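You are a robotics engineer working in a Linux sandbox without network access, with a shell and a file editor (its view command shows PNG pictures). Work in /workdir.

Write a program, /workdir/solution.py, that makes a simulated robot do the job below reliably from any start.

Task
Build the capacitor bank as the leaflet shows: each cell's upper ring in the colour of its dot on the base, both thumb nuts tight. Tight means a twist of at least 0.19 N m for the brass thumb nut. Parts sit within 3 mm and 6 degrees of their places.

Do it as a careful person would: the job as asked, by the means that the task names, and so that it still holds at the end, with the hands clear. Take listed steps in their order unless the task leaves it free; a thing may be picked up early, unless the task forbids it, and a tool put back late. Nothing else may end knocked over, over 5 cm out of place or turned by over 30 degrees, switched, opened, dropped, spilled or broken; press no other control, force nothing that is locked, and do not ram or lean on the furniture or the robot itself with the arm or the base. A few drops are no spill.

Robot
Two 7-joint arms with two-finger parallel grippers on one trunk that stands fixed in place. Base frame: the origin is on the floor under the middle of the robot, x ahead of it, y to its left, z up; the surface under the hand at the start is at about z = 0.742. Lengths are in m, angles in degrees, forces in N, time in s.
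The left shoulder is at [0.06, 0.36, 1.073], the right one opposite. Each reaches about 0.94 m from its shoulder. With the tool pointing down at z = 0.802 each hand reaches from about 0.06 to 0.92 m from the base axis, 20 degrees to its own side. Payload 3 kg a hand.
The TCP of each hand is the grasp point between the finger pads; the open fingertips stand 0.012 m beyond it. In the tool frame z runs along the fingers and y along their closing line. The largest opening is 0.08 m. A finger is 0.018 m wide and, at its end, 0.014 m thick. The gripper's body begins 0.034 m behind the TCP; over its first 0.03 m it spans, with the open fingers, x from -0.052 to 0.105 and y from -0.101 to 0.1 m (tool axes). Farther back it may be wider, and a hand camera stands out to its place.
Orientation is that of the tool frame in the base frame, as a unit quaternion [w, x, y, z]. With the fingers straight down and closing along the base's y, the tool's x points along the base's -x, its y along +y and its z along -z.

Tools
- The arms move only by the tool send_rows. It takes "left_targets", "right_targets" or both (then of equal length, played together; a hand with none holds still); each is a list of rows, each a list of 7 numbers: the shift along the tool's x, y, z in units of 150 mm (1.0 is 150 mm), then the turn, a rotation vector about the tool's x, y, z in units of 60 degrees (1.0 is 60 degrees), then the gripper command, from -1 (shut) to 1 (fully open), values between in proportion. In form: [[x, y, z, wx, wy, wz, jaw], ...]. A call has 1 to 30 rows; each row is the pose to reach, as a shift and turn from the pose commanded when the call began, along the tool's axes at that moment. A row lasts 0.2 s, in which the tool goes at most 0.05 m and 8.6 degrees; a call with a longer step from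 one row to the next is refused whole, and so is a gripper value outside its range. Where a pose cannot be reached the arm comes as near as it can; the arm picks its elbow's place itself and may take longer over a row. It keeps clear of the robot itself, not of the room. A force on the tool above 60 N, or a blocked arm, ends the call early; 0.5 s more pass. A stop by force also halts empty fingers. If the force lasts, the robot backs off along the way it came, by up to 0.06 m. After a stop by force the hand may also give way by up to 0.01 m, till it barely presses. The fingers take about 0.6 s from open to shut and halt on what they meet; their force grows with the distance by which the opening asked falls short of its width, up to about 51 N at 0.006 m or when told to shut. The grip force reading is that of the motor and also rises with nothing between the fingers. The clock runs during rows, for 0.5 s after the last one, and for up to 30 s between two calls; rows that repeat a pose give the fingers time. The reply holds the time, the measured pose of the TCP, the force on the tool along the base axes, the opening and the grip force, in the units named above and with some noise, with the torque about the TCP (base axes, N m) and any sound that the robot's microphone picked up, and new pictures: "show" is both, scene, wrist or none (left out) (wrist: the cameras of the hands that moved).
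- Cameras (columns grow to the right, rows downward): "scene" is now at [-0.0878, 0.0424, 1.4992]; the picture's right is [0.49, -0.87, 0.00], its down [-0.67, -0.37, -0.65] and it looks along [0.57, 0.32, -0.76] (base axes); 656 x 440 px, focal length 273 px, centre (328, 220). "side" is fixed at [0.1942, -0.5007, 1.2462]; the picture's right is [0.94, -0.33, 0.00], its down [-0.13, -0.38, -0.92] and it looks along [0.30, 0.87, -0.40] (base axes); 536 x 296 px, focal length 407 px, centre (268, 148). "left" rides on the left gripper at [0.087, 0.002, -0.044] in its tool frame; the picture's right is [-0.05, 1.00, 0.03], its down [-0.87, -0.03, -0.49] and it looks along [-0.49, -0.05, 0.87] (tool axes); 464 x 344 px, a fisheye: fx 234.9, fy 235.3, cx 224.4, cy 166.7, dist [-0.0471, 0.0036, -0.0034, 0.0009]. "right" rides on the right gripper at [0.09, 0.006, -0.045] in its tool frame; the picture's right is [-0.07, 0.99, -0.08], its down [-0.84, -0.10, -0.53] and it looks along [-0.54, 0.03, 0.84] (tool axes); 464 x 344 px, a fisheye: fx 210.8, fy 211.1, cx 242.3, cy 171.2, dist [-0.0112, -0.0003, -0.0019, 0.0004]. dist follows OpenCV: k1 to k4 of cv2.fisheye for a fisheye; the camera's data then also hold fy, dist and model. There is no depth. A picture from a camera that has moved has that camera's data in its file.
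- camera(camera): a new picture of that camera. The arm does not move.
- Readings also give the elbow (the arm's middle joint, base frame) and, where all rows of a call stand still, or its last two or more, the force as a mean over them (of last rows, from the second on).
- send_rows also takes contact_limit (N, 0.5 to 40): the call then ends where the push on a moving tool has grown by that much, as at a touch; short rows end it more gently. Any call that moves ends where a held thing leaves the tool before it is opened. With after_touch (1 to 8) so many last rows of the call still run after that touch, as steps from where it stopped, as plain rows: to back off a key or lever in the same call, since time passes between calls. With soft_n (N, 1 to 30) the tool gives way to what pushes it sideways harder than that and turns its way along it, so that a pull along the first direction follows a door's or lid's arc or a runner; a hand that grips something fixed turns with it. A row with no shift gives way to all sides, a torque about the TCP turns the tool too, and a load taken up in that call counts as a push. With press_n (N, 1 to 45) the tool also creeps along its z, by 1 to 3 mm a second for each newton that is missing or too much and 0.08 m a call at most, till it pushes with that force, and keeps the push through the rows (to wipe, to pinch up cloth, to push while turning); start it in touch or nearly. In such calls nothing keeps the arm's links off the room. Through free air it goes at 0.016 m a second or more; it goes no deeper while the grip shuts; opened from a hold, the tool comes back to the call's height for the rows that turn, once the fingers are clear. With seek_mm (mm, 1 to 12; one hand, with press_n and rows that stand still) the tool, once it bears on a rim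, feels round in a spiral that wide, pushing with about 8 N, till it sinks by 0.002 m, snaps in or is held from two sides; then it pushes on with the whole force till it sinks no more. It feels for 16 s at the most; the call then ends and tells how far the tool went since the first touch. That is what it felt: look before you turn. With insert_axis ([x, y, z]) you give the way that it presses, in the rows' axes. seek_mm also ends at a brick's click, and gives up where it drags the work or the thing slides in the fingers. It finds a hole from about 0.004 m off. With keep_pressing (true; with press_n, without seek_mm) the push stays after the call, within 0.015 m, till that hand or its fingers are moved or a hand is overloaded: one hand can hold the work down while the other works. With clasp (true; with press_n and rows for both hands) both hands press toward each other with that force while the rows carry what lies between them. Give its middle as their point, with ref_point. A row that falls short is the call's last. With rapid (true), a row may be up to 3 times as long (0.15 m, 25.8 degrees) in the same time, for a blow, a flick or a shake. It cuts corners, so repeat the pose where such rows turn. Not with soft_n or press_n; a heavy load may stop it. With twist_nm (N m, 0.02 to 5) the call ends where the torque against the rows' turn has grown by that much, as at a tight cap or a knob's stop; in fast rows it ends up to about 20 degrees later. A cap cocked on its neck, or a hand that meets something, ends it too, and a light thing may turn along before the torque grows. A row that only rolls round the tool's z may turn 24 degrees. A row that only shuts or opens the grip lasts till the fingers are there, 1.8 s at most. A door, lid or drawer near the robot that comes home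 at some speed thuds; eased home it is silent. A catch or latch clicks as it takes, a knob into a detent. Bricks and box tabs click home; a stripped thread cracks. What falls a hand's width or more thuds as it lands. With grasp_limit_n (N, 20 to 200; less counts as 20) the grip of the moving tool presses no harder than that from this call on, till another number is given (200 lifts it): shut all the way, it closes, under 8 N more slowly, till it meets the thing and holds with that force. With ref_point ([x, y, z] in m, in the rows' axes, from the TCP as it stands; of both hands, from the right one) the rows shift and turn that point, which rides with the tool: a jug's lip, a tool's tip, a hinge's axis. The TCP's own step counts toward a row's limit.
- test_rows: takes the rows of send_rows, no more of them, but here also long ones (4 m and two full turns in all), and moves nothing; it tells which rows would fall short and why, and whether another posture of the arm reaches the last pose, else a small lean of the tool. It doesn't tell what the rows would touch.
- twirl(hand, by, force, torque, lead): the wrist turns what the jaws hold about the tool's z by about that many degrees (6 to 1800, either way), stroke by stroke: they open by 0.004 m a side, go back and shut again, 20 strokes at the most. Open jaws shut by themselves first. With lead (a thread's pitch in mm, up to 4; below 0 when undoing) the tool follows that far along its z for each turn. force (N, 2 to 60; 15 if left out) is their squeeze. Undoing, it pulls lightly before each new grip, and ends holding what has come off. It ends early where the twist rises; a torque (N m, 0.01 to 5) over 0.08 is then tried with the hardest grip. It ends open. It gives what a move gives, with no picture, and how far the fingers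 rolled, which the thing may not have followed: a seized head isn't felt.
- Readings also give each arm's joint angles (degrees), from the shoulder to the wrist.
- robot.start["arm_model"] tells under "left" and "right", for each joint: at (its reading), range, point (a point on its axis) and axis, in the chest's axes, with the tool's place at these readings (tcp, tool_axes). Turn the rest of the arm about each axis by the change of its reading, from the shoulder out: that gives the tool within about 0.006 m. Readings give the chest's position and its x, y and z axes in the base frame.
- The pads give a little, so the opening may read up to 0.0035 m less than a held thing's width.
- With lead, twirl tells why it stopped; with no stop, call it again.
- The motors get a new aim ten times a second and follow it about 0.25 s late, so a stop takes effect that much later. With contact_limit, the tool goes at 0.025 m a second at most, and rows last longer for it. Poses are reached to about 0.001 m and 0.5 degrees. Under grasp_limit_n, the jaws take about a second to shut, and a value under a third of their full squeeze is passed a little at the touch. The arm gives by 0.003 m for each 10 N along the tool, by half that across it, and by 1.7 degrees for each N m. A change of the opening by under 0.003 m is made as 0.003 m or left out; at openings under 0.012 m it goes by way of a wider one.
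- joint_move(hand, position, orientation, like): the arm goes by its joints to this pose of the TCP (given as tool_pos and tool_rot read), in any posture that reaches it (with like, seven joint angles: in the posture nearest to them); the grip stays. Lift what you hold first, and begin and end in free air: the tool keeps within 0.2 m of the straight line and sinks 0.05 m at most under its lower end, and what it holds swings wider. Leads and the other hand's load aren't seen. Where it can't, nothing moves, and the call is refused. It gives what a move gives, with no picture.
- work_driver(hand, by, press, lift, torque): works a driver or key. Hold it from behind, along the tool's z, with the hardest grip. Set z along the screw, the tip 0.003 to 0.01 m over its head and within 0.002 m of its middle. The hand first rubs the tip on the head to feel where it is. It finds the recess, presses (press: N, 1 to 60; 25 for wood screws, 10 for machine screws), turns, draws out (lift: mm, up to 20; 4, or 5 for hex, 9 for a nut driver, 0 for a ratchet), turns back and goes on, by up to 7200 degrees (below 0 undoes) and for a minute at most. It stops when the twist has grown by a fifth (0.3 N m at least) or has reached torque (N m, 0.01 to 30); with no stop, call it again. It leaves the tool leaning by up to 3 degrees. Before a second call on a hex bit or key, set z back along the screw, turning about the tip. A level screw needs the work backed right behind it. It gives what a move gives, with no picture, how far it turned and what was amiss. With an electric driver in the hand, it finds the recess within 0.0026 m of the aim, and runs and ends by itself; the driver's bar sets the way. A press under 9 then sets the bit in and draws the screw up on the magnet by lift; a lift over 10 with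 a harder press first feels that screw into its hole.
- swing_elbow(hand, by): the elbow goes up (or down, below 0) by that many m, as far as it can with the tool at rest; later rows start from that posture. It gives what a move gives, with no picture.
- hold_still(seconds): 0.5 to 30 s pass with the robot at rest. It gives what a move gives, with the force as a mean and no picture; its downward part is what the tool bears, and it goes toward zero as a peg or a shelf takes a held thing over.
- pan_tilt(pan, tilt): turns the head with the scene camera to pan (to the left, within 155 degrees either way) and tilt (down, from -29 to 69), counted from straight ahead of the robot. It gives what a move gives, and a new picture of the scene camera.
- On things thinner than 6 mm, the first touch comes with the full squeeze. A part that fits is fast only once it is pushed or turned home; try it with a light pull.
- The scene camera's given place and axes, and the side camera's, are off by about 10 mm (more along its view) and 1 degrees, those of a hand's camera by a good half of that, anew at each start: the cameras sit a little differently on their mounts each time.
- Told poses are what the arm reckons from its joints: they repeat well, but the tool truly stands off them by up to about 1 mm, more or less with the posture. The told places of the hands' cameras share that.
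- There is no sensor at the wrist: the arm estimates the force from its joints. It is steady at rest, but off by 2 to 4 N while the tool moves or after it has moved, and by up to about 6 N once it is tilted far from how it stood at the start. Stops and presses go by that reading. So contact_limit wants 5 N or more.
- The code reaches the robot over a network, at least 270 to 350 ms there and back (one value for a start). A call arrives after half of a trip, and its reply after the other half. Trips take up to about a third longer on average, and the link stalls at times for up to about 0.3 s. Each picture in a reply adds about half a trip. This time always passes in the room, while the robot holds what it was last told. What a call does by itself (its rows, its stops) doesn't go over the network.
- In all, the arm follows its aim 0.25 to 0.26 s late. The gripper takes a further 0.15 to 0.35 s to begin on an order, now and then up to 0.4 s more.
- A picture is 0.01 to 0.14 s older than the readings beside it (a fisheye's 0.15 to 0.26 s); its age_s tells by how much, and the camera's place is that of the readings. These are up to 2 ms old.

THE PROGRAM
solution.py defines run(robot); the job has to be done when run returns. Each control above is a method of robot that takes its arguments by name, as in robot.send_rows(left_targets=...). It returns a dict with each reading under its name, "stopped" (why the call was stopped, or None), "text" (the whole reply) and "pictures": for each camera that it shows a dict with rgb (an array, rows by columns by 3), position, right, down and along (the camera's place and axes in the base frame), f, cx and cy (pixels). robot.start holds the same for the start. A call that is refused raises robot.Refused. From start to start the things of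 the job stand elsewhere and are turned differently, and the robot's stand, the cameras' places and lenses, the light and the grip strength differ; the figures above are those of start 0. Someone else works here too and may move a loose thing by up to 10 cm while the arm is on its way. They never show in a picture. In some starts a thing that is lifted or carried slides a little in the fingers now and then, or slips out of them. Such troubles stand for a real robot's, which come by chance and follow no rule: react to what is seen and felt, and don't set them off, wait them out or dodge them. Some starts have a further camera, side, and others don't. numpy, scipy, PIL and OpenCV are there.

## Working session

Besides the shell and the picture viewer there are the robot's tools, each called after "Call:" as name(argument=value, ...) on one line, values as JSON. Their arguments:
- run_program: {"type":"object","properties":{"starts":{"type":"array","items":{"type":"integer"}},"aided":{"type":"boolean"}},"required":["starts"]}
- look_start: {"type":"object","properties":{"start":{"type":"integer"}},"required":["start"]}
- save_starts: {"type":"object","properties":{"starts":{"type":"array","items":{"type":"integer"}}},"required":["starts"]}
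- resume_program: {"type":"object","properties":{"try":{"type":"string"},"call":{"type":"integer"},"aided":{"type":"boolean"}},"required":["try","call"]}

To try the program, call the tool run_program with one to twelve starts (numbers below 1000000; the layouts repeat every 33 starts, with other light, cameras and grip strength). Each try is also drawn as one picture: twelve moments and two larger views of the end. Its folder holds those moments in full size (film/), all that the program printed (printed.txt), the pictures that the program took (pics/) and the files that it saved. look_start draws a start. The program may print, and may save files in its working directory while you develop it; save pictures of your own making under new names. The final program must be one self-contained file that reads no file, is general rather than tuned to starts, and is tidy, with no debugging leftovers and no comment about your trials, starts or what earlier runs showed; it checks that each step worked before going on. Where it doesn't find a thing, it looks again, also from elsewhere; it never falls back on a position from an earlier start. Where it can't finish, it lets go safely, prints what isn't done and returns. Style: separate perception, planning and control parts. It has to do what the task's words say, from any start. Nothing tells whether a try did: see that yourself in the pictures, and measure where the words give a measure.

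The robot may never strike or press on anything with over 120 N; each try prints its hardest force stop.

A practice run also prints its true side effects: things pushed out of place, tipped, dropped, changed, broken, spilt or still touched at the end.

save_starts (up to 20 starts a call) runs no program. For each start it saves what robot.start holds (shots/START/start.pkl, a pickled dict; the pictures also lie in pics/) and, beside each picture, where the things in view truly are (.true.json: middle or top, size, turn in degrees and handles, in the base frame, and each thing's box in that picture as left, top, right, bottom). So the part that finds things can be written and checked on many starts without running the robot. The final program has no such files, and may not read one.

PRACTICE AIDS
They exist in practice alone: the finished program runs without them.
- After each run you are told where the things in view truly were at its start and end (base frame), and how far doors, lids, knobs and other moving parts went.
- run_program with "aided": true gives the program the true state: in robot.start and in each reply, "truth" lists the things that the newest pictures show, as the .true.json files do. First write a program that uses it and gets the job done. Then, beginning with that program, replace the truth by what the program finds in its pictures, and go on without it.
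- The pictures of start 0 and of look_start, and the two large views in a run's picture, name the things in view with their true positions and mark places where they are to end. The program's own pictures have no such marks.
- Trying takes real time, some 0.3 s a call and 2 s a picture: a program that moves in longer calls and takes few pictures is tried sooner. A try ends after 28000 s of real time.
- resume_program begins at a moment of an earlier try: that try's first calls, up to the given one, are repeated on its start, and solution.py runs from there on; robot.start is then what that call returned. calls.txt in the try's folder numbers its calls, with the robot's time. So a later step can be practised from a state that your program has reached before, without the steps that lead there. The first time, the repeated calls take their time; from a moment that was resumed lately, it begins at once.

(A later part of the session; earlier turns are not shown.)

```bash
cd /workdir && cat src/f_kin.py src/g_plan.py
```

```text
# ======================================================================================
# Planning: reach and clearance
# ======================================================================================

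class Kinematics:
    """One arm's joints. All methods take stacks of joint vectors or poses."""

    def __init__(self, model, chest):
        self.rest = np.radians(model["at"])
        self.low, self.high = np.radians(np.array(model["range"]) + [2, -2]).T
        self.low[3] = np.radians(28)  # the stretched elbow
        self.points, self.axes = np.array(model["point"]) + chest, unit(np.array(model["axis"]))
        self.tool = pose(np.array(model["tcp"]) + chest, Rotation.from_matrix(np.array(model["tool_axes"]).T).as_matrix())
        self.shoulder, self.sense = self.points[0], np.sign(self.axes[0, 2])
        self.wrist = carry(inverse(self.tool), self.points[5])
        self.span = length(self.forward(self.low[None])[1][0, 5] - self.shoulder)

    def forward(self, joints):
        """The tool's poses, and a point and the direction of each joint's axis."""
        frames, points, axes = np.tile(np.eye(4), (len(joints), 1, 1)), [], []
        for point, axis, change in zip(self.points, self.axes, (joints - self.rest).T[:, :, None, None]):
            points.append(frames[:, :3, :3] @ point + frames[:, :3, 3])
            axes.append(frames[:, :3, :3] @ axis)
            cross = np.cross(np.eye(3), axis)
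            frames[:, :3, :3] = frames[:, :3, :3] @ (np.eye(3) + np.sin(change) * cross + (1 - np.cos(change)) * (cross @ cross))
            frames[:, :3, 3] = points[-1] - frames[:, :3, :3] @ point
        return frames @ self.tool, np.stack(points, 1), np.stack(axes, 1)

    def plain_posture(self, tools):
        """Elbow up, the arm pointing at the tool and the wrist turned to suit it."""
        bearing = np.arctan2(*(tools[:, :2, 3] - self.shoulder[:2]).T[::-1])
        upright = tools[:, :3, :3] @ TOOL_DOWN
        yaw = np.arctan2(upright[:, 1, 0] - upright[:, 0, 1], upright[:, 0, 0] + upright[:, 1, 1])
        middle = (self.low[6] + self.high[6]) / 2
        joints = np.tile(np.radians([0, 30, 0, 110, 0, 40, 0]), (len(tools), 1))
        joints[:, 0] = self.sense * bearing
        joints[:, 6] = (self.sense * (bearing - yaw) - middle + np.pi) % (2 * np.pi) - np.pi + middle
        return joints

    def shortfall(self, tools):
        """By how much the stretched arm is too short for each tool pose, however the wrist is turned."""
        shoulder = carry(inverse(tools), [self.shoulder])[:, 0]
        return np.hypot(length(shoulder[:, :2], axis=1) - length(self.wrist[:2]), shoulder[:, 2] - self.wrist[2]) - self.span

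    def solve(self, tools, seed=None, rounds=60):
        """Joint vectors for the tool poses, and which of them reach their pose."""
        joints = self.plain_posture(tools) if seed is None else np.broadcast_to(seed, (len(tools), 7))
        joints, within = np.clip(joints, self.low, self.high), self.shortfall(tools) < 0
        busy = np.flatnonzero(within)
        for _ in range(rounds):
            if not len(busy):
                break
            now, points, axes = self.forward(joints[busy])
            swing = Rotation.from_matrix(tools[busy, :3, :3] @ now[:, :3, :3].transpose(0, 2, 1)).as_rotvec()
            error = np.c_[tools[busy, :3, 3] - now[:, :3, 3], 0.3 * swing]
            slopes = np.concatenate([np.cross(axes, now[:, None, :3, 3] - points), 0.3 * axes], axis=2)
            room = np.minimum(joints[busy] - self.low, self.high - joints[busy])
            eased = slopes * np.clip(room / 0.35, 0.05, 1)[..., None]
            step = (eased @ np.linalg.solve(slopes.transpose(0, 2, 1) @ eased + 1e-5 * np.eye(6), error[..., None]))[..., 0]
            step /= np.maximum(1, np.abs(step).max(1, keepdims=True) / 0.25)
            joints[busy] = np.clip(joints[busy] + step, self.low, self.high)
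            busy = busy[length(error, axis=1) > 0.2 * MM]
        return joints, within & ~np.isin(np.arange(len(tools)), busy)

    def spare(self, joints):
        """Degrees left to the nearest joint limit."""
        return np.degrees(np.minimum(joints - self.low, self.high - joints).min(-1))

    def link_balls(self, joints):
        """The arm from elbow to wrist as balls: their centres for each joint vector, and radii."""
        tools, points, axes = self.forward(joints)
        elbow, wrist, head, along = points[:, 3], points[:, 5], points[:, 6], tools[:, :3, 2]
        head = head + along * np.sum((wrist - head) * along, axis=1, keepdims=True)
        forearm = wrist + axes[:, 4] * np.sum((elbow - wrist) * axes[:, 4], axis=1, keepdims=True)
        bulge = 0.075 * self.sense * axes[:, 5]
        balls = [(head - 0.035 * along, 0.05), (head, 0.05), (wrist, 0.058), (wrist + bulge / 2, 0.058),
                 (elbow + 0.05 * axes[:, 3], 0.07), (elbow - 0.05 * axes[:, 3], 0.07), (points[:, 2], 0.07)]
        balls += [(wrist + share * (forearm - wrist), 0.062) for share in (0.55, 0.7, 0.85)]
        balls += [(wrist + share * (forearm - wrist) + (1 - share) * bulge, 0.055) for share in (0, 0.14, 0.28, 0.42)]
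        return np.stack([centre for centre, _ in balls], 1), np.array([radius for _, radius in balls])


AMPLE = 0.04


def ball_clearance(solids, centres, radii):
    """For each set of balls, its least distance to the solids, capped at AMPLE."""
    least = np.full(len(centres), AMPLE)
    for solid in solids:
        least = np.minimum(least, (solid.distance(centres) - radii).min(1))
    return least


def clearance(solids, frames, balls):
    """The least distance to the solids of a body made of balls, at each of a stack of poses."""
    least = np.full(len(frames), AMPLE)
    _, groups = np.unique(np.floor(balls[:, :3] / 0.04), axis=0, return_inverse=True)
    clusters = [balls[groups.ravel() == k] for k in range(groups.max() + 1)]
    middles = np.array([cluster[:, :3].mean(0) for cluster in clusters])
    radii = np.array([(length(c[:, :3] - m, axis=1) + c[:, 3]).max() for c, m in zip(clusters, middles)])
    middles = carry(frames, middles)
    for solid in solids:
        bounds = solid.distance(middles) - radii
        for k in np.flatnonzero((bounds < least[:, None]).any(0)):
            near = np.flatnonzero((bounds[:, k] < least) & (least > -5 * MM))
            if len(near):
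                exact = solid.distance(carry(frames[near], clusters[k][:, :3])) - clusters[k][:, 3]
                least[near] = np.minimum(least[near], exact.min(1))
    return least


# ======================================================================================
# Planning: grips, transfers, outlooks and routes
# ======================================================================================

PLATES = ("link", "frame", "bar")
GAPS = np.array([14, 10, 7, 4]) * MM  # how much wider than a part the fingers may open


@dataclass
class Grip:
    """A way to hold a part: the tool's pose in the part's frame. Only a final grip can build the part in."""
    tool: np.ndarray
    width: float
    cost: float
    final: bool = True


def grips_for(kind, shape, eye):
    mm, (long, wide, thick) = shape.unit, np.array(SIZES[kind]) * shape.unit

    def from_above(lowest, pitch, x=0.0, yaw=0):
        height = lowest + FINGERTIP * np.cos(np.radians(pitch)) + 9 * MM * abs(np.sin(np.radians(pitch)))
        return pose([x, 0, height], tool_rotation(yaw, pitch))

    if kind == "cell":
        grips = [Grip(pose(along * mm * Z, tool_rotation(0, pitch)) @ pose(-short * MM * Z), wide, 0.004 * abs(along) + 0.2 * short)
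                 for pitch in range(-175, 180, 10) for along in (-26, -16, 0, 16, 26) for short in (2, 7)]
        grips += [Grip(pose(rotation=turn(Y, pitch)) @ pose(20 * mm * Z, TOOL_DOWN), wide, 0.3) for pitch in (0, 180)]
        grips += [Grip(pose(rotation=turn(X, side)) @ pose((9 * mm + FINGERTIP) * Z, TOOL_DOWN), CELL_BODY * mm + MM, 3, False) for side in (90, -90)]
    elif kind == "nut":
        grips = [Grip(from_above(-1.5 * mm, pitch), wide, abs(pitch) / 90, pitch == 0) for pitch in range(-50, 51, 10)]
    elif kind not in PLATES:
        grips = [Grip(from_above(-4 * mm, pitch), 9.8 * mm, abs(pitch) / 90) for pitch in range(-50, 51, 10)]
    elif kind == "link":
        grips = [Grip(from_above(0.5 * MM - thick / 2, pitch), wide, abs(pitch) / 15) for pitch in range(-30, 31, 10)]
        grips += [Grip(from_above(0.5 * MM - thick / 2, pitch, yaw=90), long, 1.5, False) for pitch in range(-30, 46, 15)]
    else:
        grips = [Grip(from_above(1.5 * MM - thick / 2, pitch, x * MM), wide, abs(pitch) / 15 + abs(x) / 40)
                 for pitch in range(-30, 31, 10) for x in range(-42, 43, 7)]
    if kind == "frame":  # with a finger in each of the middle holes
        grips += [Grip(from_above(1.5 * MM - thick / 2, pitch, yaw=90), 10 * mm, 1 + abs(pitch) / 15) for pitch in (-10, 0, 10)]
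    clear = clearance(shape.solids, np.array([grip.tool for grip in grips]), PALM) > 5 * MM
    if kind == "bar":  # one of its holes has to show, or a slide along it would go unseen
        hole = np.array([[SEATS[5] + x, 0, 4] for x in (-7, 10)]) * mm
        clear &= [eye.shows(carry(inverse(grip.tool), hole), wide).all() for grip in grips]
    return list(itertools.compress(grips, clear))


@dataclass
class Stations:
    """For each grip, the best way for one arm to hold a part that is at some pose."""
    costs: np.ndarray
    tools: np.ndarray


@dataclass
class Transfer:
    """One arm takes a part and sets it down: into its slot or, with no slot, on the bench to be taken anew."""
    cost: float
    arm: "Arm"
    part: Part
    grip: Grip
    take: np.ndarray
    leave: np.ndarray
    slot: "Slot" = None


def finger_gaps(solids, tools, width):
    """How much wider than a part the fingers can open at each tool pose, with some room left round them."""
    gaps = np.zeros(len(tools))
    for gap in GAPS:
        if not gaps.all():
            gaps[gaps == 0] = gap * (clearance(solids, shifted(tools[gaps == 0], 3 * MM * Z), finger_balls(width + gap, gap / 4)) > 0)
    return gaps


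def way_out(tool):
    """The steepest direction in which open fingers slide off a part."""
    return unit(Z - tool[2, 1] * tool[:3, 1])


def squeeze_cost(room, least, plenty):
    return np.where(room < least, np.inf, (1 - ramp(room, least, plenty)) ** 2)


class Planner:
    """Chooses how the arms reach things, by trying out many poses of the tool."""

    def __init__(self, scene, arms):
        self.scene, self.arms = scene, arms
        self.failures = []  # tool poses that did not work
        self.random = np.random.default_rng(0)

    def obstacles(self, without=None):
        columns = [Solid(pose(arm.kinematics.shoulder - 0.2 * Z), (0.1, 0.1, 0.3), True) for arm in self.arms]
        return self.scene.solids(without) + columns

    @lru_cache(maxsize=None)
    def grips(self, arm, kind):
        return grips_for(kind, self.scene.shapes[kind], arm.eye)

    def posture_costs(self, arm, tools, solids, least_room):
        """How awkward each tool pose is for the arm (infinite: out of reach), and the joints for it."""
        joints, reached = arm.kinematics.solve(tools)
        costs = (2 * squeeze_cost(arm.kinematics.spare(joints), -1, 18) + 0.3 * joints[:, 2] ** 2
                 + 3 * squeeze_cost(ball_clearance(solids, *arm.kinematics.link_balls(joints)), least_room, AMPLE))
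        return np.where(reached, costs, np.inf), joints

    def pose_costs(self, arm, tools, width, gap, solids):
        """How awkward it is to come down to each tool pose, for a part of this width and the gap wished for."""
        tests = [lambda t: np.where(angle_between(t[:, :3, 2], -Z) < 66, (angle_between(t[:, :3, 2], -Z) / 50) ** 2, np.inf),
                 lambda t: np.where(arm.kinematics.shortfall(t) < 0, 0, np.inf),
                 lambda t: np.where(clearance(solids, t, finger_balls(width + GAPS[-1])) > 0.3 * MM, 0, np.inf),
                 lambda t: 3 * squeeze_cost(clearance(solids, t, PALM), 1.5 * MM, 14 * MM),
                 lambda t: 4 * squeeze_cost(finger_gaps(solids, t, width), MM, gap),
                 lambda t: self.posture_costs(arm, t, solids, 3 * MM)[0],
                 lambda t: 0.3 * self.posture_costs(arm, shifted(t, 0.1 * Z), solids, 3 * MM)[0]]
        costs = np.zeros(len(tools))
        for test in tests:
            if np.isfinite(costs).any():
                costs[np.isfinite(costs)] += test(tools[np.isfinite(costs)])
        for failed in self.failures:
            costs += 4 * (1 - ramp(length(carry(tools, PALM[::200, :3]) - carry(failed, PALM[::200, :3]), axis=-1).max(1), 0.01, 0.08))
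        return costs

    def stations(self, arm, part, frame, taking):
        """Tries every grip in every way in which it fits the part at this pose, and a little askew for taking it."""
        grips, solids = self.grips(arm, part.kind), self.obstacles(part)
        spins = pose(rotation=turn(Z, np.arange(0, 360, 180 if part.kind in PLATES else 10)))
        tools = frame @ spins @ np.array([grip.tool for grip in grips])[:, None]
        axis, skews = Z, np.zeros(1)
        if taking and part.kind == "cell" and abs(frame[2, 2]) < 0.5:
            skews = np.array([0, -14, 14, -27, 27])
        elif taking and part.kind in PLATES:
            axis, skews = frame[:3, 0], np.array([0, -4, 4, -9, 9])
        tools = np.concatenate([pose(tools[..., :3, 3], turn(axis, skew) @ tools[..., :3, :3]) for skew in skews], axis=1)
        costs = np.repeat(3 * abs(skews) / max(skews.max(), 1), len(spins)) + np.zeros((len(grips), 1))
        widths = np.array([grip.width for grip in grips])
        for width in np.unique(widths):
            chosen, gap = widths == width, GAPS[0 if taking else 2]
            costs[chosen] += self.pose_costs(arm, tools[chosen].reshape(-1, 4, 4), width, gap, solids).reshape(-1, costs.shape[1])
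        if not taking:  # the dots show best from in front of the base
            costs += 0.2 * (1 + tools[..., :3, 0] @ self.scene.base[:3, 1])
        best = np.arange(len(grips)), costs.argmin(1)
        return Stations(costs[best], tools[best])

    def cheapest(self, part, takes, leaves, slot):
        """The best transfer, given each arm's stations at its two ends."""
        options = []
        for arm in self.arms:
            grips = self.grips(arm, part.kind)
            costs = takes[arm].costs + leaves[arm].costs + [grip.cost if grip.final or not slot else np.inf for grip in grips]
            k = int(np.argmin(costs))
            options.append(Transfer(costs[k] + 0.4 * arm.parked, arm, part, grips[k], takes[arm].tools[k], leaves[arm].tools[k], slot))
        return min(options, key=lambda option: option.cost)

    def both_arms(self, part, frame, taking):
        return {arm: self.stations(arm, part, frame, taking) for arm in self.arms}

    def into_slots(self, part, takes, goals):
        return min((self.cheapest(part, takes, leaves, slot) for slot, leaves in goals.items()), key=lambda option: option.cost)

    def transfer(self, wishes):
        """The best way of one of the parts into one of its slots, by way of a free spot on the bench if need be."""
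        leaves, options = {}, []
        for part, slots in wishes.items():
            leaves.update({slot: self.both_arms(part, slot.pose(self.scene), False) for slot in slots if slot not in leaves})
            takes, goals = self.both_arms(part, part.frame, True), {slot: leaves[slot] for slot in slots}
            options.append((min(stations.costs.min() for stations in takes.values()), part, takes, goals))
        best = min((self.into_slots(*option[1:]) for option in options), key=lambda option: option.cost)
        for least, part, takes, goals in sorted(options, key=lambda option: option[0]):
            for tried, spot in enumerate(self.free_spots(part) if best.cost > least + 7 else []):
                onward = self.into_slots(part, self.both_arms(part, spot, True), goals).cost + 2
                if onward + least < best.cost:
                    first = self.cheapest(part, takes, self.both_arms(part, spot, False), None)
                    first.cost += onward
                    best = min(best, first, key=lambda option: option.cost)
                if best.cost < least + 7 + 0.5 * tried:
                    break
        return best

    def free_spots(self, part):
        """Poses in which a part could rest on the mat for a while, the roomiest and handiest first."""
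        scene, (tilt, height) = self.scene, STANCES[part.kind][0]
        points = Area(scene.mat, (-0.3, 0.36), (-0.15, 0.15)).grid(0.01, [height * scene.unit]).reshape(-1, 3)
        yaws = {"cell": [90, 270, 60, 300, 120, 240, 0, 180], "link": [0, 45, 90, 135]}.get(part.kind, [0])
        frames = pose(points[:, None], scene.mat[:3, :3] @ turn(Z, yaws) @ turn(X, tilt)).reshape(-1, 4, 4)
        others = [solid for solid in scene.solids(part) if solid is not scene.fixtures["bench"]]
        spans = np.array([length(frames[:, :2, 3] - arm.kinematics.shoulder[:2], axis=1) for arm in self.arms])
        costs = (3 * squeeze_cost(clearance(others, frames, scene.shapes[part.kind].balls[::4]), 8 * MM, AMPLE)
                 + 10 * ((spans - 0.55) ** 2).sum(0) + 0.05 * np.tile(np.arange(len(yaws)), len(points)))
        for _ in range(12):
            if np.isfinite(costs.min()):
                spot = frames[np.argmin(costs)]
                yield spot
                costs += 3 * (length(frames[:, :3, 3] - spot[:3, 3], axis=1) < 0.07) * (abs(frames - spot)[:, :3, :3].max((1, 2)) < 0.1)

    def outlooks(self, arm, points, heights):
        """Free poses from which the camera sees all the points: their costs, the tool's poses and the joints."""
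        count, middle, solids, draw = 4000, points.mean(0), self.obstacles(), self.random.uniform
        tools = pose(middle + draw([-0.22, -0.22, heights[0]], [0.22, 0.22, heights[1]], (count, 3)),
                     tool_rotation(heading(middle - arm.kinematics.shoulder) + draw(-110, 110, count), draw(-35, 35, count), draw(-25, 25, count)))
        tools = tools[arm.eye.shows(carry(inverse(tools), points), MAX_OPENING).all(1)]
        tools = tools[angle_between((tools @ arm.eye.mount)[:, None, :3, 3] - points, Z).max(1) < 57][:900]
        tools = tools[clearance(solids, tools, np.vstack([PALM, finger_balls(MAX_OPENING)])) > 0.025]
        if not len(tools):
            return np.zeros(0), tools, np.zeros((0, 7))
        costs, joints = self.posture_costs(arm, tools, solids, 0.025)
        return costs[costs < 1.5], tools[costs < 1.5], joints[costs < 1.5]

    def views_of(self, arm, point, reach, height, count):
        """Up to so many stops (tool pose, joints) from which the camera sees a point from different sides."""
        costs, tools, joints = self.outlooks(arm, point + reach * np.array([X, Y, -X, -Y]), (height - 0.02, height + 0.02))
        sides, stops, now = (tools @ arm.eye.mount)[:, :3, 3] - point, [], arm.joints
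        costs = costs + (angle_between(sides, Z) / 35) ** 2
        for _ in range(min(count, len(tools))):
            k = np.argmin(costs + 0.4 * abs(joints - now).max(1))
            stops.append((tools[k], joints[k]))
            costs, now = costs + 4 * ramp(angle_between(sides, sides[k]), 42, 0), joints[k]
        return stops

    def calibration_stops(self, arm, count):
        sized = resized(self.scene.base, self.scene.scale)
        dots = np.vstack([carry(sized, DOTS[::5] * MM) + 0.018 * side for side in (X, Y, -X, -Y)] + [carry(sized, DOTS * MM)])
        _, tools, joints = self.outlooks(arm, dots, (0.14, 0.28))
        chosen = most_telling(arm.eye, tools, sized, count) if len(tools) else []
        return [(tools[k], joints[k]) for k in sorted(chosen, key=lambda k: joints[k, 6])]

    def standoff(self, arm, tool, body, without):
        """A stop over a tool pose, where the hand and its load are above the work and well clear of everything."""
        lowest = (carry(tool, body[:, :3])[:, 2] - body[:, 3]).min()
        level = self.scene.base[2, 3] + ROD_HEIGHT * self.scene.unit + 0.03
        offsets = lattice(*[[0, -0.03, 0.03, -0.06, 0.06]] * 2, [0, 0.04, 0.08]).reshape(-1, 3)
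        tools, solids = shifted(tool, offsets + max(level - lowest, 0) * Z), self.obstacles(without)
        costs, joints = self.posture_costs(arm, tools, solids, 0)
        costs += 15 * length(offsets, axis=1) + 20 * (1 - ramp(clearance(solids, tools, body), 0, 0.025))
        if not np.isfinite(costs.min()):
            raise Trouble("there is no room for the arm")
        return tools[np.argmin(costs)], joints[np.argmin(costs)]

    def route(self, arm, stop, body, without):
        """Stops (tool pose, joints) between which the joints can swing straight, ending at the given one."""
        kinematics, solids = arm.kinematics, self.obstacles(without)

        def room(start, end):
            path = np.linspace(start, end, 3 + int(np.degrees(abs(end - start).max()) / 4))
            return np.minimum(clearance(solids, kinematics.forward(path)[0], body), ball_clearance(solids, *kinematics.link_balls(path)))

        direct = room(arm.joints, stop[1])
        needed = min(0.018, direct[0] - 2 * MM, direct[-1] - 2 * MM)
        if direct.min() >= needed:
            return [stop]
        seeds = arm.joints + self.random.uniform(0.2, 0.8, (80, 1)) * (stop[1] - arm.joints)
        offsets = self.random.uniform([-1, -1, 0], [1, 1, 1], (80, 3)) * np.linspace(0.04, 0.25, 80)[:, None]
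        tools = shifted(kinematics.forward(seeds)[0], offsets)
        joints, reached = kinematics.solve(tools, seeds)
        for via in zip(tools[reached], joints[reached]):
            if room(arm.joints, via[1]).min() >= needed and room(via[1], stop[1]).min() >= needed:
                return [via, stop]
        raise Trouble("there is no clear way for the arm")

    def parking(self, arm):
        """A stop high in front of the arm's own shoulder, out of the other arm's way."""
        ahead = heading(self.scene.mat[:3, 1]) - 5 if arm.side == "left" else -25
        tool = pose(arm.kinematics.shoulder + turn(Z, ahead) @ [0.32, 0, 0.3], tool_rotation(ahead + 80 * (arm.side == "left")))
        return tool, arm.kinematics.solve(tool[None])[0][0]
```

```bash
cd /workdir && cat src/h_arm.py src/i_job.py
```

```text
# ======================================================================================
# Control
# ======================================================================================

class Arm:
    """One arm with its gripper and its camera."""

    def __init__(self, robot, side):
        self.robot, self.side = robot, side
        self.note(robot.start)
        self.kinematics = Kinematics(robot.start["arm_model"][side], np.array(robot.start["chest position"]))
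        self.eye = Eye(robot.start["pictures"][side], self.tool)
        self.asked, self.asked_opening, self.parked = self.tool, MAX_OPENING, False
        self.load, self.held = None, None  # the part in the fingers, and its pose in the tool's frame

    def note(self, reply):
        def reading(name):
            return np.array(reply[f"{self.side}_{name}"], float)

        self.tool = pose(reading("tool_pos"), Rotation.from_quat(np.roll(reading("tool_rot"), -1)).as_matrix())
        self.joints, self.force = np.radians(reading("joint angles")), reading("force")
        self.opening, self.stopped = float(reading("grip_width")), reply.get("stopped")
        return reply

    def follow(self, poses, opening=None, **options):
        """Runs through tool poses, one a row. Tells whether it got to the end."""
        self.asked_opening = self.asked_opening if opening is None else min(opening, MAX_OPENING)
        jaw = 2 * self.asked_opening / MAX_OPENING - 1
        for first in range(0, len(poses), 30):
            path = np.array([self.asked, *poses[first:first + 30]])
            steps = inverse(self.asked) @ path[1:]
            rows = np.c_[steps[:, :3, 3] / 0.15, rotation_vector(steps[:, :3, :3]) / 60, np.full(len(steps), jaw)]
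            self.note(self.robot.send_rows(**{f"{self.side}_targets": rows.tolist()}, **options))
            if self.stopped:
                passed = [blend(a, b, share) for a, b in zip(path, path[1:]) for share in np.linspace(0, 1, 20)]
                self.assume(min(passed, key=lambda frame: length((frame - self.tool)[:3, 3])), 1.5 * MM)
                return False
            self.assume(path[-1], 8 * MM)
        return True

    def assume(self, asked, within):
        """Rows count from the pose last asked for, which the robot gives up when the tool stays far from it."""
        self.asked = asked if self.is_at(asked, within) else self.tool

    def line(self, *corners, stride=0.035, opening=None, **options):
        """Goes straight from corner to corner, by one stride a row at most."""
        poses, start = [], self.asked
        for corner, most in zip(corners, np.broadcast_to(stride, len(corners))):
            step = inverse(start) @ corner
            count = 1 + int(max(length(step[:3, 3]) / most, length(rotation_vector(step[:3, :3])) / 6))
            poses, start = poses + [blend(start, corner, (k + 1) / count) for k in range(count)], corner
        return self.follow(poses + poses[-1:], opening, **options)

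    def feel(self, *corners, stride=5 * MM, limit=9):
        """Goes slowly and stops at a touch. Tells whether it got to the end untouched."""
        return self.line(*corners, stride=stride, contact_limit=limit)

    def trim(self, tool):
        """Goes to a pose close by, and asks for as much more as the joints' friction keeps it short."""
        self.line(tool, stride=3 * MM)
        for _ in range(3):
            if not self.is_at(tool, 0.4 * MM) and self.is_at(self.asked, 2 * MM):
                self.line(tool @ inverse(self.tool) @ self.asked)

    def swing(self, tool, joints):
        """Goes to a tool pose by the joints. Tells whether it got there."""
        try:
            self.note(self.robot.joint_move(hand=self.side, position=tool[:3, 3].tolist(), like=np.degrees(joints).tolist(),
                                            orientation=np.roll(Rotation.from_matrix(tool[:3, :3]).as_quat(), 1).tolist()))
            self.assume(tool, 2 * MM)
        except self.robot.Refused:
            path = np.linspace(self.joints, joints, 3 + int(np.degrees(abs(joints - self.joints).max()) / 5))
            self.line(*self.kinematics.forward(path[1:-1])[0], tool)
        return not self.stopped and self.is_at(tool, 0.01)

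    def is_at(self, tool, within):
        return length(carry(self.tool, 0.05 * np.eye(3)) - carry(tool, 0.05 * np.eye(3)), axis=1).max() < within

    def set_fingers(self, opening):
        self.follow([self.asked] * 3, opening)

    def look(self):
        view = View(self.robot.camera(camera=self.side)["pictures"][self.side], self.eye, self.opening)
        self.tool = view.tool
        return view


# ======================================================================================
# The job
# ======================================================================================

@dataclass(eq=False)
class Slot:
    """A part's place in the bank (mm, in the base's frame)."""
    name: str
    kind: str
    x: float
    z: float
    entry: float  # so far over its place the part first meets what it goes into
    guides: dict = field(default_factory=dict)  # the slots whose parts it has to fit, and how closely it follows each
    tilt: float = 0
    part: Part = None

    def pose(self, scene):
        return scene.base @ pose(np.array([self.x, 0, self.z]) * scene.unit, turn(X, self.tilt))

    def aim(self, scene):
        """Its pose, moved to suit where its guides really are."""
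        shift, skew = np.zeros(3), 0.0
        for guide, share in self.guides.items():
            local, lever = inverse(scene.base) @ guide.part.frame, (self.x - guide.x) * scene.unit
            shift += share * np.array([local[0, 3] - guide.x * scene.unit, local[1, 3], 0])
            if guide.kind in PLATES:
                shift += share * lever * local[1, 0] / local[0, 0] * Y
            elif lever:
                skew -= share * np.degrees(local[1, 3] / lever)
        return shifted(self.pose(scene), scene.base[:3, :3] @ shift) @ pose(rotation=turn(Z, skew))

    def miss(self, scene, frame):
        """How far a pose is from the slot: across, in height at its worse end, and in degrees."""
        local = inverse(self.pose(scene)) @ frame
        skew = 90 - abs(90 - angle_between(local[:3, 0], X)) if self.kind in PLATES else 0
        height = frame[2, 3] - self.pose(scene)[2, 3] + length(frame[2, :2] * SIZES[self.kind][:2]) * scene.unit / 2
        return length(local[:2, 3]), height, max(skew, angle_between(local[:3, 2], Z))

    def fits(self, scene, part):
        return part.kind == self.kind and (np.abs(self.miss(scene, part.frame)) < [2.6 * MM, 2.4 * MM, 5]).all()


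def leaflet_steps():
    """The leaflet's steps in their order; within a step the order is free."""
    low_links = [Slot(f"lower link {k + 1}", "link", x, 3, POCKET_HEIGHT) for k, x in enumerate(POCKETS)]
    frame = Slot("cell frame", "frame", 0, SPACER_HEIGHT + 4.5, ROD_HEIGHT - SPACER_HEIGHT)
    cells = [Slot(f"cell {k + 1}", "cell", x, 40, 17, {frame: 0.8}, 180 * (k % 2)) for k, x in enumerate(SEATS)]
    top_links = [Slot(f"upper link {k + 1}", "link", PITCH * (2 * k - 1), 77, 5, dict.fromkeys(cells[2 * k + 1:2 * k + 3], 0.4))
                 for k in range(2)]
    posts = [Slot(kind, kind, cell.x, 85, 5, {cell: 0.7}) for kind, cell in (("red post", cells[0]), ("black post", cells[5]))]
    bar = Slot("clamp bar", "bar", 0, 84, ROD_HEIGHT - 80, dict.fromkeys(posts, 0.15))
    nuts = [Slot(f"{end} thumb nut", "nut", x, 94.5, ROD_HEIGHT - 88) for end, x in zip(("left", "right"), RODS)]
    return [low_links, [frame], cells, top_links, posts, [bar], nuts]


class Job:
    def __init__(self, robot):
        self.robot, self.steps = robot, leaflet_steps()
        self.arms = [Arm(robot, "left"), Arm(robot, "right")]
        self.scene = self.planner = None

    def do(self):
        self.survey()
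        for step in self.steps:
            self.complete(step)
        for arm in self.arms:
            self.park(arm)

    # ---- getting about

    def body(self, arm):
        """The hand with its load, as balls in the tool's frame."""
        load = [moved_balls(arm.held, self.scene.shapes[arm.load.kind].balls)] if arm.load else []
        return np.vstack([PALM, finger_balls(arm.opening)] + load)

    def travel(self, arm, stop):
        for tool, joints in self.planner.route(arm, stop, self.body(arm), arm.load):
            arm.parked = False
            if not arm.swing(tool, joints):
                raise Trouble(f"the {arm.side} arm stopped on its way: {arm.stopped}")

    def park(self, arm):
        if not arm.parked:
            self.travel(arm, self.planner.parking(arm))
            arm.parked = True

    def go(self, arm, stop):
        """Goes to a stop, once the other arm is out of the way."""
        self.park(self.arms[arm is self.arms[0]])
        self.travel(arm, stop)

    def go_over(self, arm, tool):
        self.go(arm, self.planner.standoff(arm, tool, self.body(arm), arm.load))

    def descend(self, arm, tool):
        """From a standoff across to over a pose, and down to it."""
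        if not (arm.line(shifted(tool, (arm.tool[2, 3] - tool[2, 3]) * Z), tool, stride=0.025) and arm.is_at(tool, 5 * MM)):
            raise Trouble(f"the {arm.side} hand did not get down: {arm.stopped}")

    def ascend(self, arm):
        """Up off a part or with it, and across to a standoff."""
        clear = shifted(arm.asked, 0.025 * (Z if arm.load else way_out(arm.tool)))
        tool, _ = self.planner.standoff(arm, clear, self.body(arm), arm.load)
        arm.line(clear, shifted(clear, (tool[2, 3] - clear[2, 3]) * Z), tool, stride=[0.008, 0.03, 0.03])

    # ---- looking round

    def look_round(self, arm, stops):
        views = []
        for stop in stops:
            try:
                self.go(arm, stop)
            except Trouble as trouble:
                print(f"left out a view: {trouble}")
                continue
            arm.follow([arm.asked] * (1 if arm.asked_opening == MAX_OPENING else 4), MAX_OPENING)
            views.append(arm.look())
        return views

    def find_the_base(self):
        """Looks from high up round the place that the head looks at."""
        head, (left, right) = self.robot.start["pictures"]["scene"], self.arms
        middle = head["position"] + head["along"] * (ROUGH_BASE_TOP - head["position"][2]) / head["along"][2]
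        self.scene = Scene(pose(middle, turn(Z, -90)), 1.0)
        self.planner = Planner(self.scene, self.arms)
        right.parked = right.swing(*self.planner.parking(right))
        for x, y, z, pitch in ((0.03, 0, 0.3, -5), (0.03, 0, 0.3, 15), (-0.03, -0.08, 0.32, 0), (-0.03, 0.06, 0.32, 0), (-0.06, 0, 0.22, 20)):
            reach = middle + [x, y, z] - left.kinematics.shoulder
            tool = pose(left.kinematics.shoulder + reach * min(1, 0.68 / length(reach)), tool_rotation(heading(reach) / 2, pitch))
            if left.swing(tool, left.kinematics.solve(tool[None])[0][0]) and left.follow([tool]):
                found = find_base(left.look(), middle, 0.4)
                if found:
                    return found
        raise Trouble("the base was not found")

    def survey(self):
        """Calibrates each hand's camera on the base's dots, and looks over that hand's half of the bench."""
        self.scene = self.planner.scene = Scene(*self.find_the_base())
        overview = []
        for arm, places in zip(self.arms, SURVEY_PLACES):
            views, found = [], None
            for count in (8, 5, 5):
                if found is None:
                    views += self.look_round(arm, self.planner.calibration_stops(arm, count))
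                    found = calibrate(arm.eye, views, self.scene.base, self.scene.scale, bool(overview))
            if found is None:
                raise Trouble(f"the {arm.side} camera could not be calibrated")
            if not overview:
                self.scene = self.planner.scene = Scene(*found)
            for x, y in places:
                overview += self.look_round(arm, self.planner.views_of(arm, carry(self.scene.mat, [x, y, 0]), 0.09, 0.28, 1))
        if not self.scene.find_fixtures(overview):
            raise Trouble("the mat, the tray or the leaflet was not found")
        self.scene.find_missing(overview, self.scene.area)
        self.scene.add_board()

    def nearest_arm(self, point):
        return min(self.arms, key=lambda arm: length((point - arm.kinematics.shoulder)[:2]) + 0.15 * arm.parked)

    def review(self, point):
        """Looks anew at what lies round a point, from several sides."""
        arm, point = self.nearest_arm(point), np.r_[point[:2], self.scene.bench]
        views = self.look_round(arm, self.planner.views_of(arm, point, 0.12, 0.25, 4))
        if len(views) > 1:
            self.scene.review(views, self.scene.around(point, 0.22))

    def search(self, kinds):
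        """Looks over the bench till no part of these kinds is missing."""
        for x, y in itertools.chain(*SURVEY_PLACES):
            if kinds & set(self.scene.missing()):
                self.review(carry(self.scene.mat, [x, y, 0]))

    def inspect(self, arm, slot, part):
        """Measures from two sides how a part sits, and counts it as built in if it sits right."""
        scene, reach = self.scene, max(SIZES[part.kind][0] * self.scene.unit / 2, 0.06)
        stops = self.planner.views_of(arm, np.r_[part.frame[:2, 3], scene.base[2, 3] + 0.04], reach, 0.13, 2)
        views = scene.see_bank(self.look_round(arm, stops))
        seen = scene.see_part(part, views, FREE, (5, 4, 3, 2, 2)) if views else None
        if seen is None:
            raise Lost(f"the {slot.name} is not to be seen in its place")
        part.frame = seen
        print("  ", slot.name, np.array(slot.miss(scene, seen)) * [1e3, 1e3, 1], (inverse(slot.pose(scene)) @ seen)[:3, 3] * 1e3)
        if not slot.fits(scene, part):
            raise Trouble(f"the {slot.name} does not sit right")
        slot.part, part.built_in = part, True

    # ---- handling parts

    def take(self, plan):
        arm, part, scene = plan.arm, plan.part, self.scene
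        if arm.asked_opening < MAX_OPENING:
            arm.set_fingers(MAX_OPENING)
        near = 0.025 * way_out(plan.take)
        self.go_over(arm, shifted(plan.take, near))
        self.descend(arm, shifted(plan.take, near + 0.035 * Z))
        seen = scene.see_part(part, [arm.look()], LEVEL * [1, 1, 0.5, 1, 1, part.kind in PLATES or abs(part.frame[2, 2]) < 0.9] + 1e-6)
        if seen is None:
            raise Lost(f"the {part.kind} is not where it was")
        tool, part.frame = seen @ inverse(part.frame) @ plan.take, seen
        if length(tool[:3, 3] - plan.take[:3, 3]) > 6 * MM:
            raise Trouble(f"the {part.kind} has moved a little")
        opening = plan.grip.width + max(finger_gaps(scene.solids(part), tool[None], plan.grip.width)[0], GAPS[-1])
        arm.set_fingers(opening)
        arm.feel(shifted(tool, near + 0.02 * Z), shifted(tool, near), tool)
        if not arm.is_at(tool, 3 * MM):
            self.planner.failures.append(plan.take)
            raise Trouble(f"the fingers did not get round the {part.kind}")
        arm.set_fingers(0)
        print('   grip', arm.opening, plan.grip.width, opening)
        if not -5 * MM < arm.opening - plan.grip.width < 3 * MM:
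            arm.set_fingers(opening)
            self.planner.failures.append(plan.take)
            raise Lost(f"the fingers did not close on the {part.kind}")
        arm.load, arm.held = part, shifted(inverse(plan.grip.tool), (inverse(arm.tool) @ tool)[:3, 3] * [1, 0, 1])
        plan.take = arm.tool
        self.ascend(arm)

    def check_load(self, arm):
        """Looks how the part lies in the fingers. Returns that view."""
        view = arm.look()
        held = self.scene.see_held(arm.load, arm.held, view) if arm.opening > 4 * MM else None
        if held is None:
            raise Lost(f"the {arm.load.kind} has slipped")
        arm.held, arm.load.frame = held, arm.tool @ held
        return view

    def insert(self, plan):
        """Lowers the load into its slot, and tries again a little aside if it catches."""
        arm, slot, scene = plan.arm, plan.slot, self.scene
        spin, entry = inverse(slot.pose(scene)) @ plan.leave @ inverse(plan.grip.tool), slot.entry * scene.unit

        def take_aim():
            scene.see_bank([self.check_load(arm)])
            return slot.aim(scene) @ spin @ inverse(arm.held)

        if slot.kind == "bar":  # held over the base, it hides it
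            self.go_over(arm, shifted(plan.leave, -0.11 * scene.base[:3, 1]))
            take_aim()
        self.go_over(arm, plan.leave)
        self.descend(arm, shifted(take_aim(), (entry + (10 if slot.kind == "cell" else 5) * MM) * Z))
        sight = turn(Z, heading(plan.leave[:3, :3] @ arm.eye.mount[:3, 3]))[:, :2]
        for aside in ASIDE:
            tool = shifted(take_aim(), sight @ aside * MM)
            arm.trim(shifted(tool, (entry + 2.5 * MM) * Z))
            print('   trim', (arm.tool - tool)[:3, 3] * 1e3, rotation_vector(arm.tool[:3, :3] @ tool[:3, :3].T))
            asked = shifted(arm.asked, (tool - arm.asked)[2, 3] * Z)
            for height in {"frame": [entry - 10 * MM, 0], "bar": [entry - 8 * MM, 0], "nut": [entry - 3 * MM]}.get(slot.kind, [0]):
                stride = 5 * MM if arm.tool[2, 3] - tool[2, 3] - height > 0.03 else 1.2 * MM
                arm.feel(shifted(asked, (height + 4 * MM) * Z), shifted(asked, (height - MM) * Z), stride=[stride, 1.2 * MM], limit=PUSH[slot.kind])
                self.check_load(arm)
                across, above, askew = slot.miss(scene, arm.load.frame)
                print('   tool miss', (arm.tool - tool)[:3, 3] * 1e3, arm.force, bool(arm.stopped), 'in hand', round(across * 1e3, 1), round((above - height) * 1e3, 1), round(askew, 1))
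                if slot.kind == "nut":
                    return
                if above - height > (2.6 if slot.kind != "cell" else 3.5) * MM:
                    break
            else:
                return
            arm.line(shifted(arm.asked, (tool[2, 3] + entry + 4 * MM - arm.asked[2, 3]) * Z), stride=8 * MM)
        self.planner.failures.append(plan.leave)
        raise Trouble(f"the {slot.name} does not go in")

    def let_go(self, plan):
        arm = plan.arm
        gap = finger_gaps(self.scene.solids(plan.part), arm.tool[None], plan.grip.width)[0]
        arm.set_fingers(plan.grip.width + np.clip(gap, GAPS[-1], GAPS[1]))
        plan.part.frame, arm.load = arm.tool @ arm.held, None

    def tighten(self, arm):
        for _ in range(8):
            r = arm.note(self.robot.twirl(hand=arm.side, by=1080, torque=0.25, lead=1.0))
            print({k: v for k, v in r.items() if not k.startswith(("left", "right", "chest", "head", "text", "pic", "truth"))}, (inverse(self.scene.base) @ arm.tool)[:3, 3] * 1e3, arm.force, arm.opening)
            arm.look()
            if arm.stopped:
                break
        arm.load.frame, arm.load = arm.tool @ arm.held, None
        arm.asked, arm.asked_opening = arm.tool, arm.opening

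    def build_in(self, plan):
        self.insert(plan)
        self.tighten(plan.arm) if plan.slot.kind == "nut" else self.let_go(plan)
        self.ascend(plan.arm)
        self.inspect(plan.arm, plan.slot, plan.part)

    def set_down(self, plan, tool):
        """Sets the load down where it is with the tool at this pose."""
        arm = plan.arm
        self.go_over(arm, tool)
        self.check_load(arm)
        tool = tool @ inverse(plan.grip.tool) @ inverse(arm.held)
        self.descend(arm, shifted(tool, 0.03 * Z))
        arm.feel(shifted(tool, 5 * MM * Z), shifted(tool, -1.5 * MM * Z), stride=[5 * MM, 1.5 * MM], limit=6)
        self.let_go(plan)
        plan.part.frame = settled(plan.part.kind, self.scene.shapes[plan.part.kind], plan.part.frame, self.scene.bench)
        self.ascend(arm)

    # ---- the leaflet's steps

    def choose(self, slots):
        """The next transfer toward these slots. Lying cells go first, while there is room to tip them in."""
        parts = [part for part in self.scene.parts if not part.built_in and part.kind in [slot.kind for slot in slots]]
        parts.sort(key=lambda part: length((part.frame - self.scene.base)[:2, 3]))
        for lying in (True, False):
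            wishes = {part: self.slots_for(part, parts, slots) for part in parts if (abs(part.frame[2, 2]) < 0.5) == lying}
            plan = wishes and self.planner.transfer(wishes)
            if plan and np.isfinite(plan.cost):
                return plan
        raise Stuck(f"no {slots[0].kind} can be brought into its place")

    @staticmethod
    def slots_for(part, parts, slots):
        """The slots that a part may have: a cell leaves those alone that standing cells fit as they stand."""
        slots = [slot for slot in slots if slot.kind == part.kind]

        def spare(tilt):
            standing = [other for other in parts if other is not part and abs(angle_between(other.frame[:3, 2], Z) - tilt) < 30]
            return sum(slot.tilt == tilt for slot in slots) > len(standing)

        return [slot for slot in slots if spare(slot.tilt)] or slots if part.kind == "cell" else slots

    def complete(self, step):
        for _ in range(8 + 3 * len(step)):
            slots = [slot for slot in step if slot.part is None]
            if not slots:
                return
            self.search({slot.kind for slot in slots})
            plan = self.choose(slots)
            print(f"{plan.arm.side} hand: {plan.part.kind} to {plan.slot.name if plan.slot else 'a free spot'}")
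            trace("plan", plan)
            try:
                self.take(plan)
                self.build_in(plan) if plan.slot else self.set_down(plan, plan.leave)
            except Trouble as trouble:
                print(f"trouble: {trouble}")
                self.recover(plan, trouble)
        raise Stuck("too many troubles")

    def recover(self, plan, trouble):
        arm = plan.arm
        if arm.opening < 4 * MM:
            arm.load = None
        self.ascend(arm)
        if arm.load:
            self.set_down(plan, plan.take)
        if isinstance(trouble, Lost):
            self.scene.parts.remove(plan.part)
        self.review(plan.part.frame[:3, 3])


class Lost(Trouble):
    pass


class Stuck(Exception):
    pass


PUSH = {"link": 6, "frame": 10, "bar": 10, "cell": 14, "red post": 7, "black post": 7, "nut": 6}
ROUGH_BASE_TOP = 0.756
SURVEY_PLACES = ([(-0.05, -0.12), (-0.3, -0.12), (-0.32, 0.05), (-0.3, 0.2), (-0.05, 0.1)],
                 [(0.15, -0.12), (0.36, -0.12), (0.36, 0.04), (0.34, 0.19), (0.15, 0.1)])
ASIDE = np.array([(0, 0), (0, 0), (1.1, 0), (-1.1, 0), (0, 1), (0, -1), (2.2, 0), (-2.2, 0), (1.2, 1), (-1.2, -1), (1.2, -1), (-1.2, 1)])


def run(robot):
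    Job(robot).do()
```

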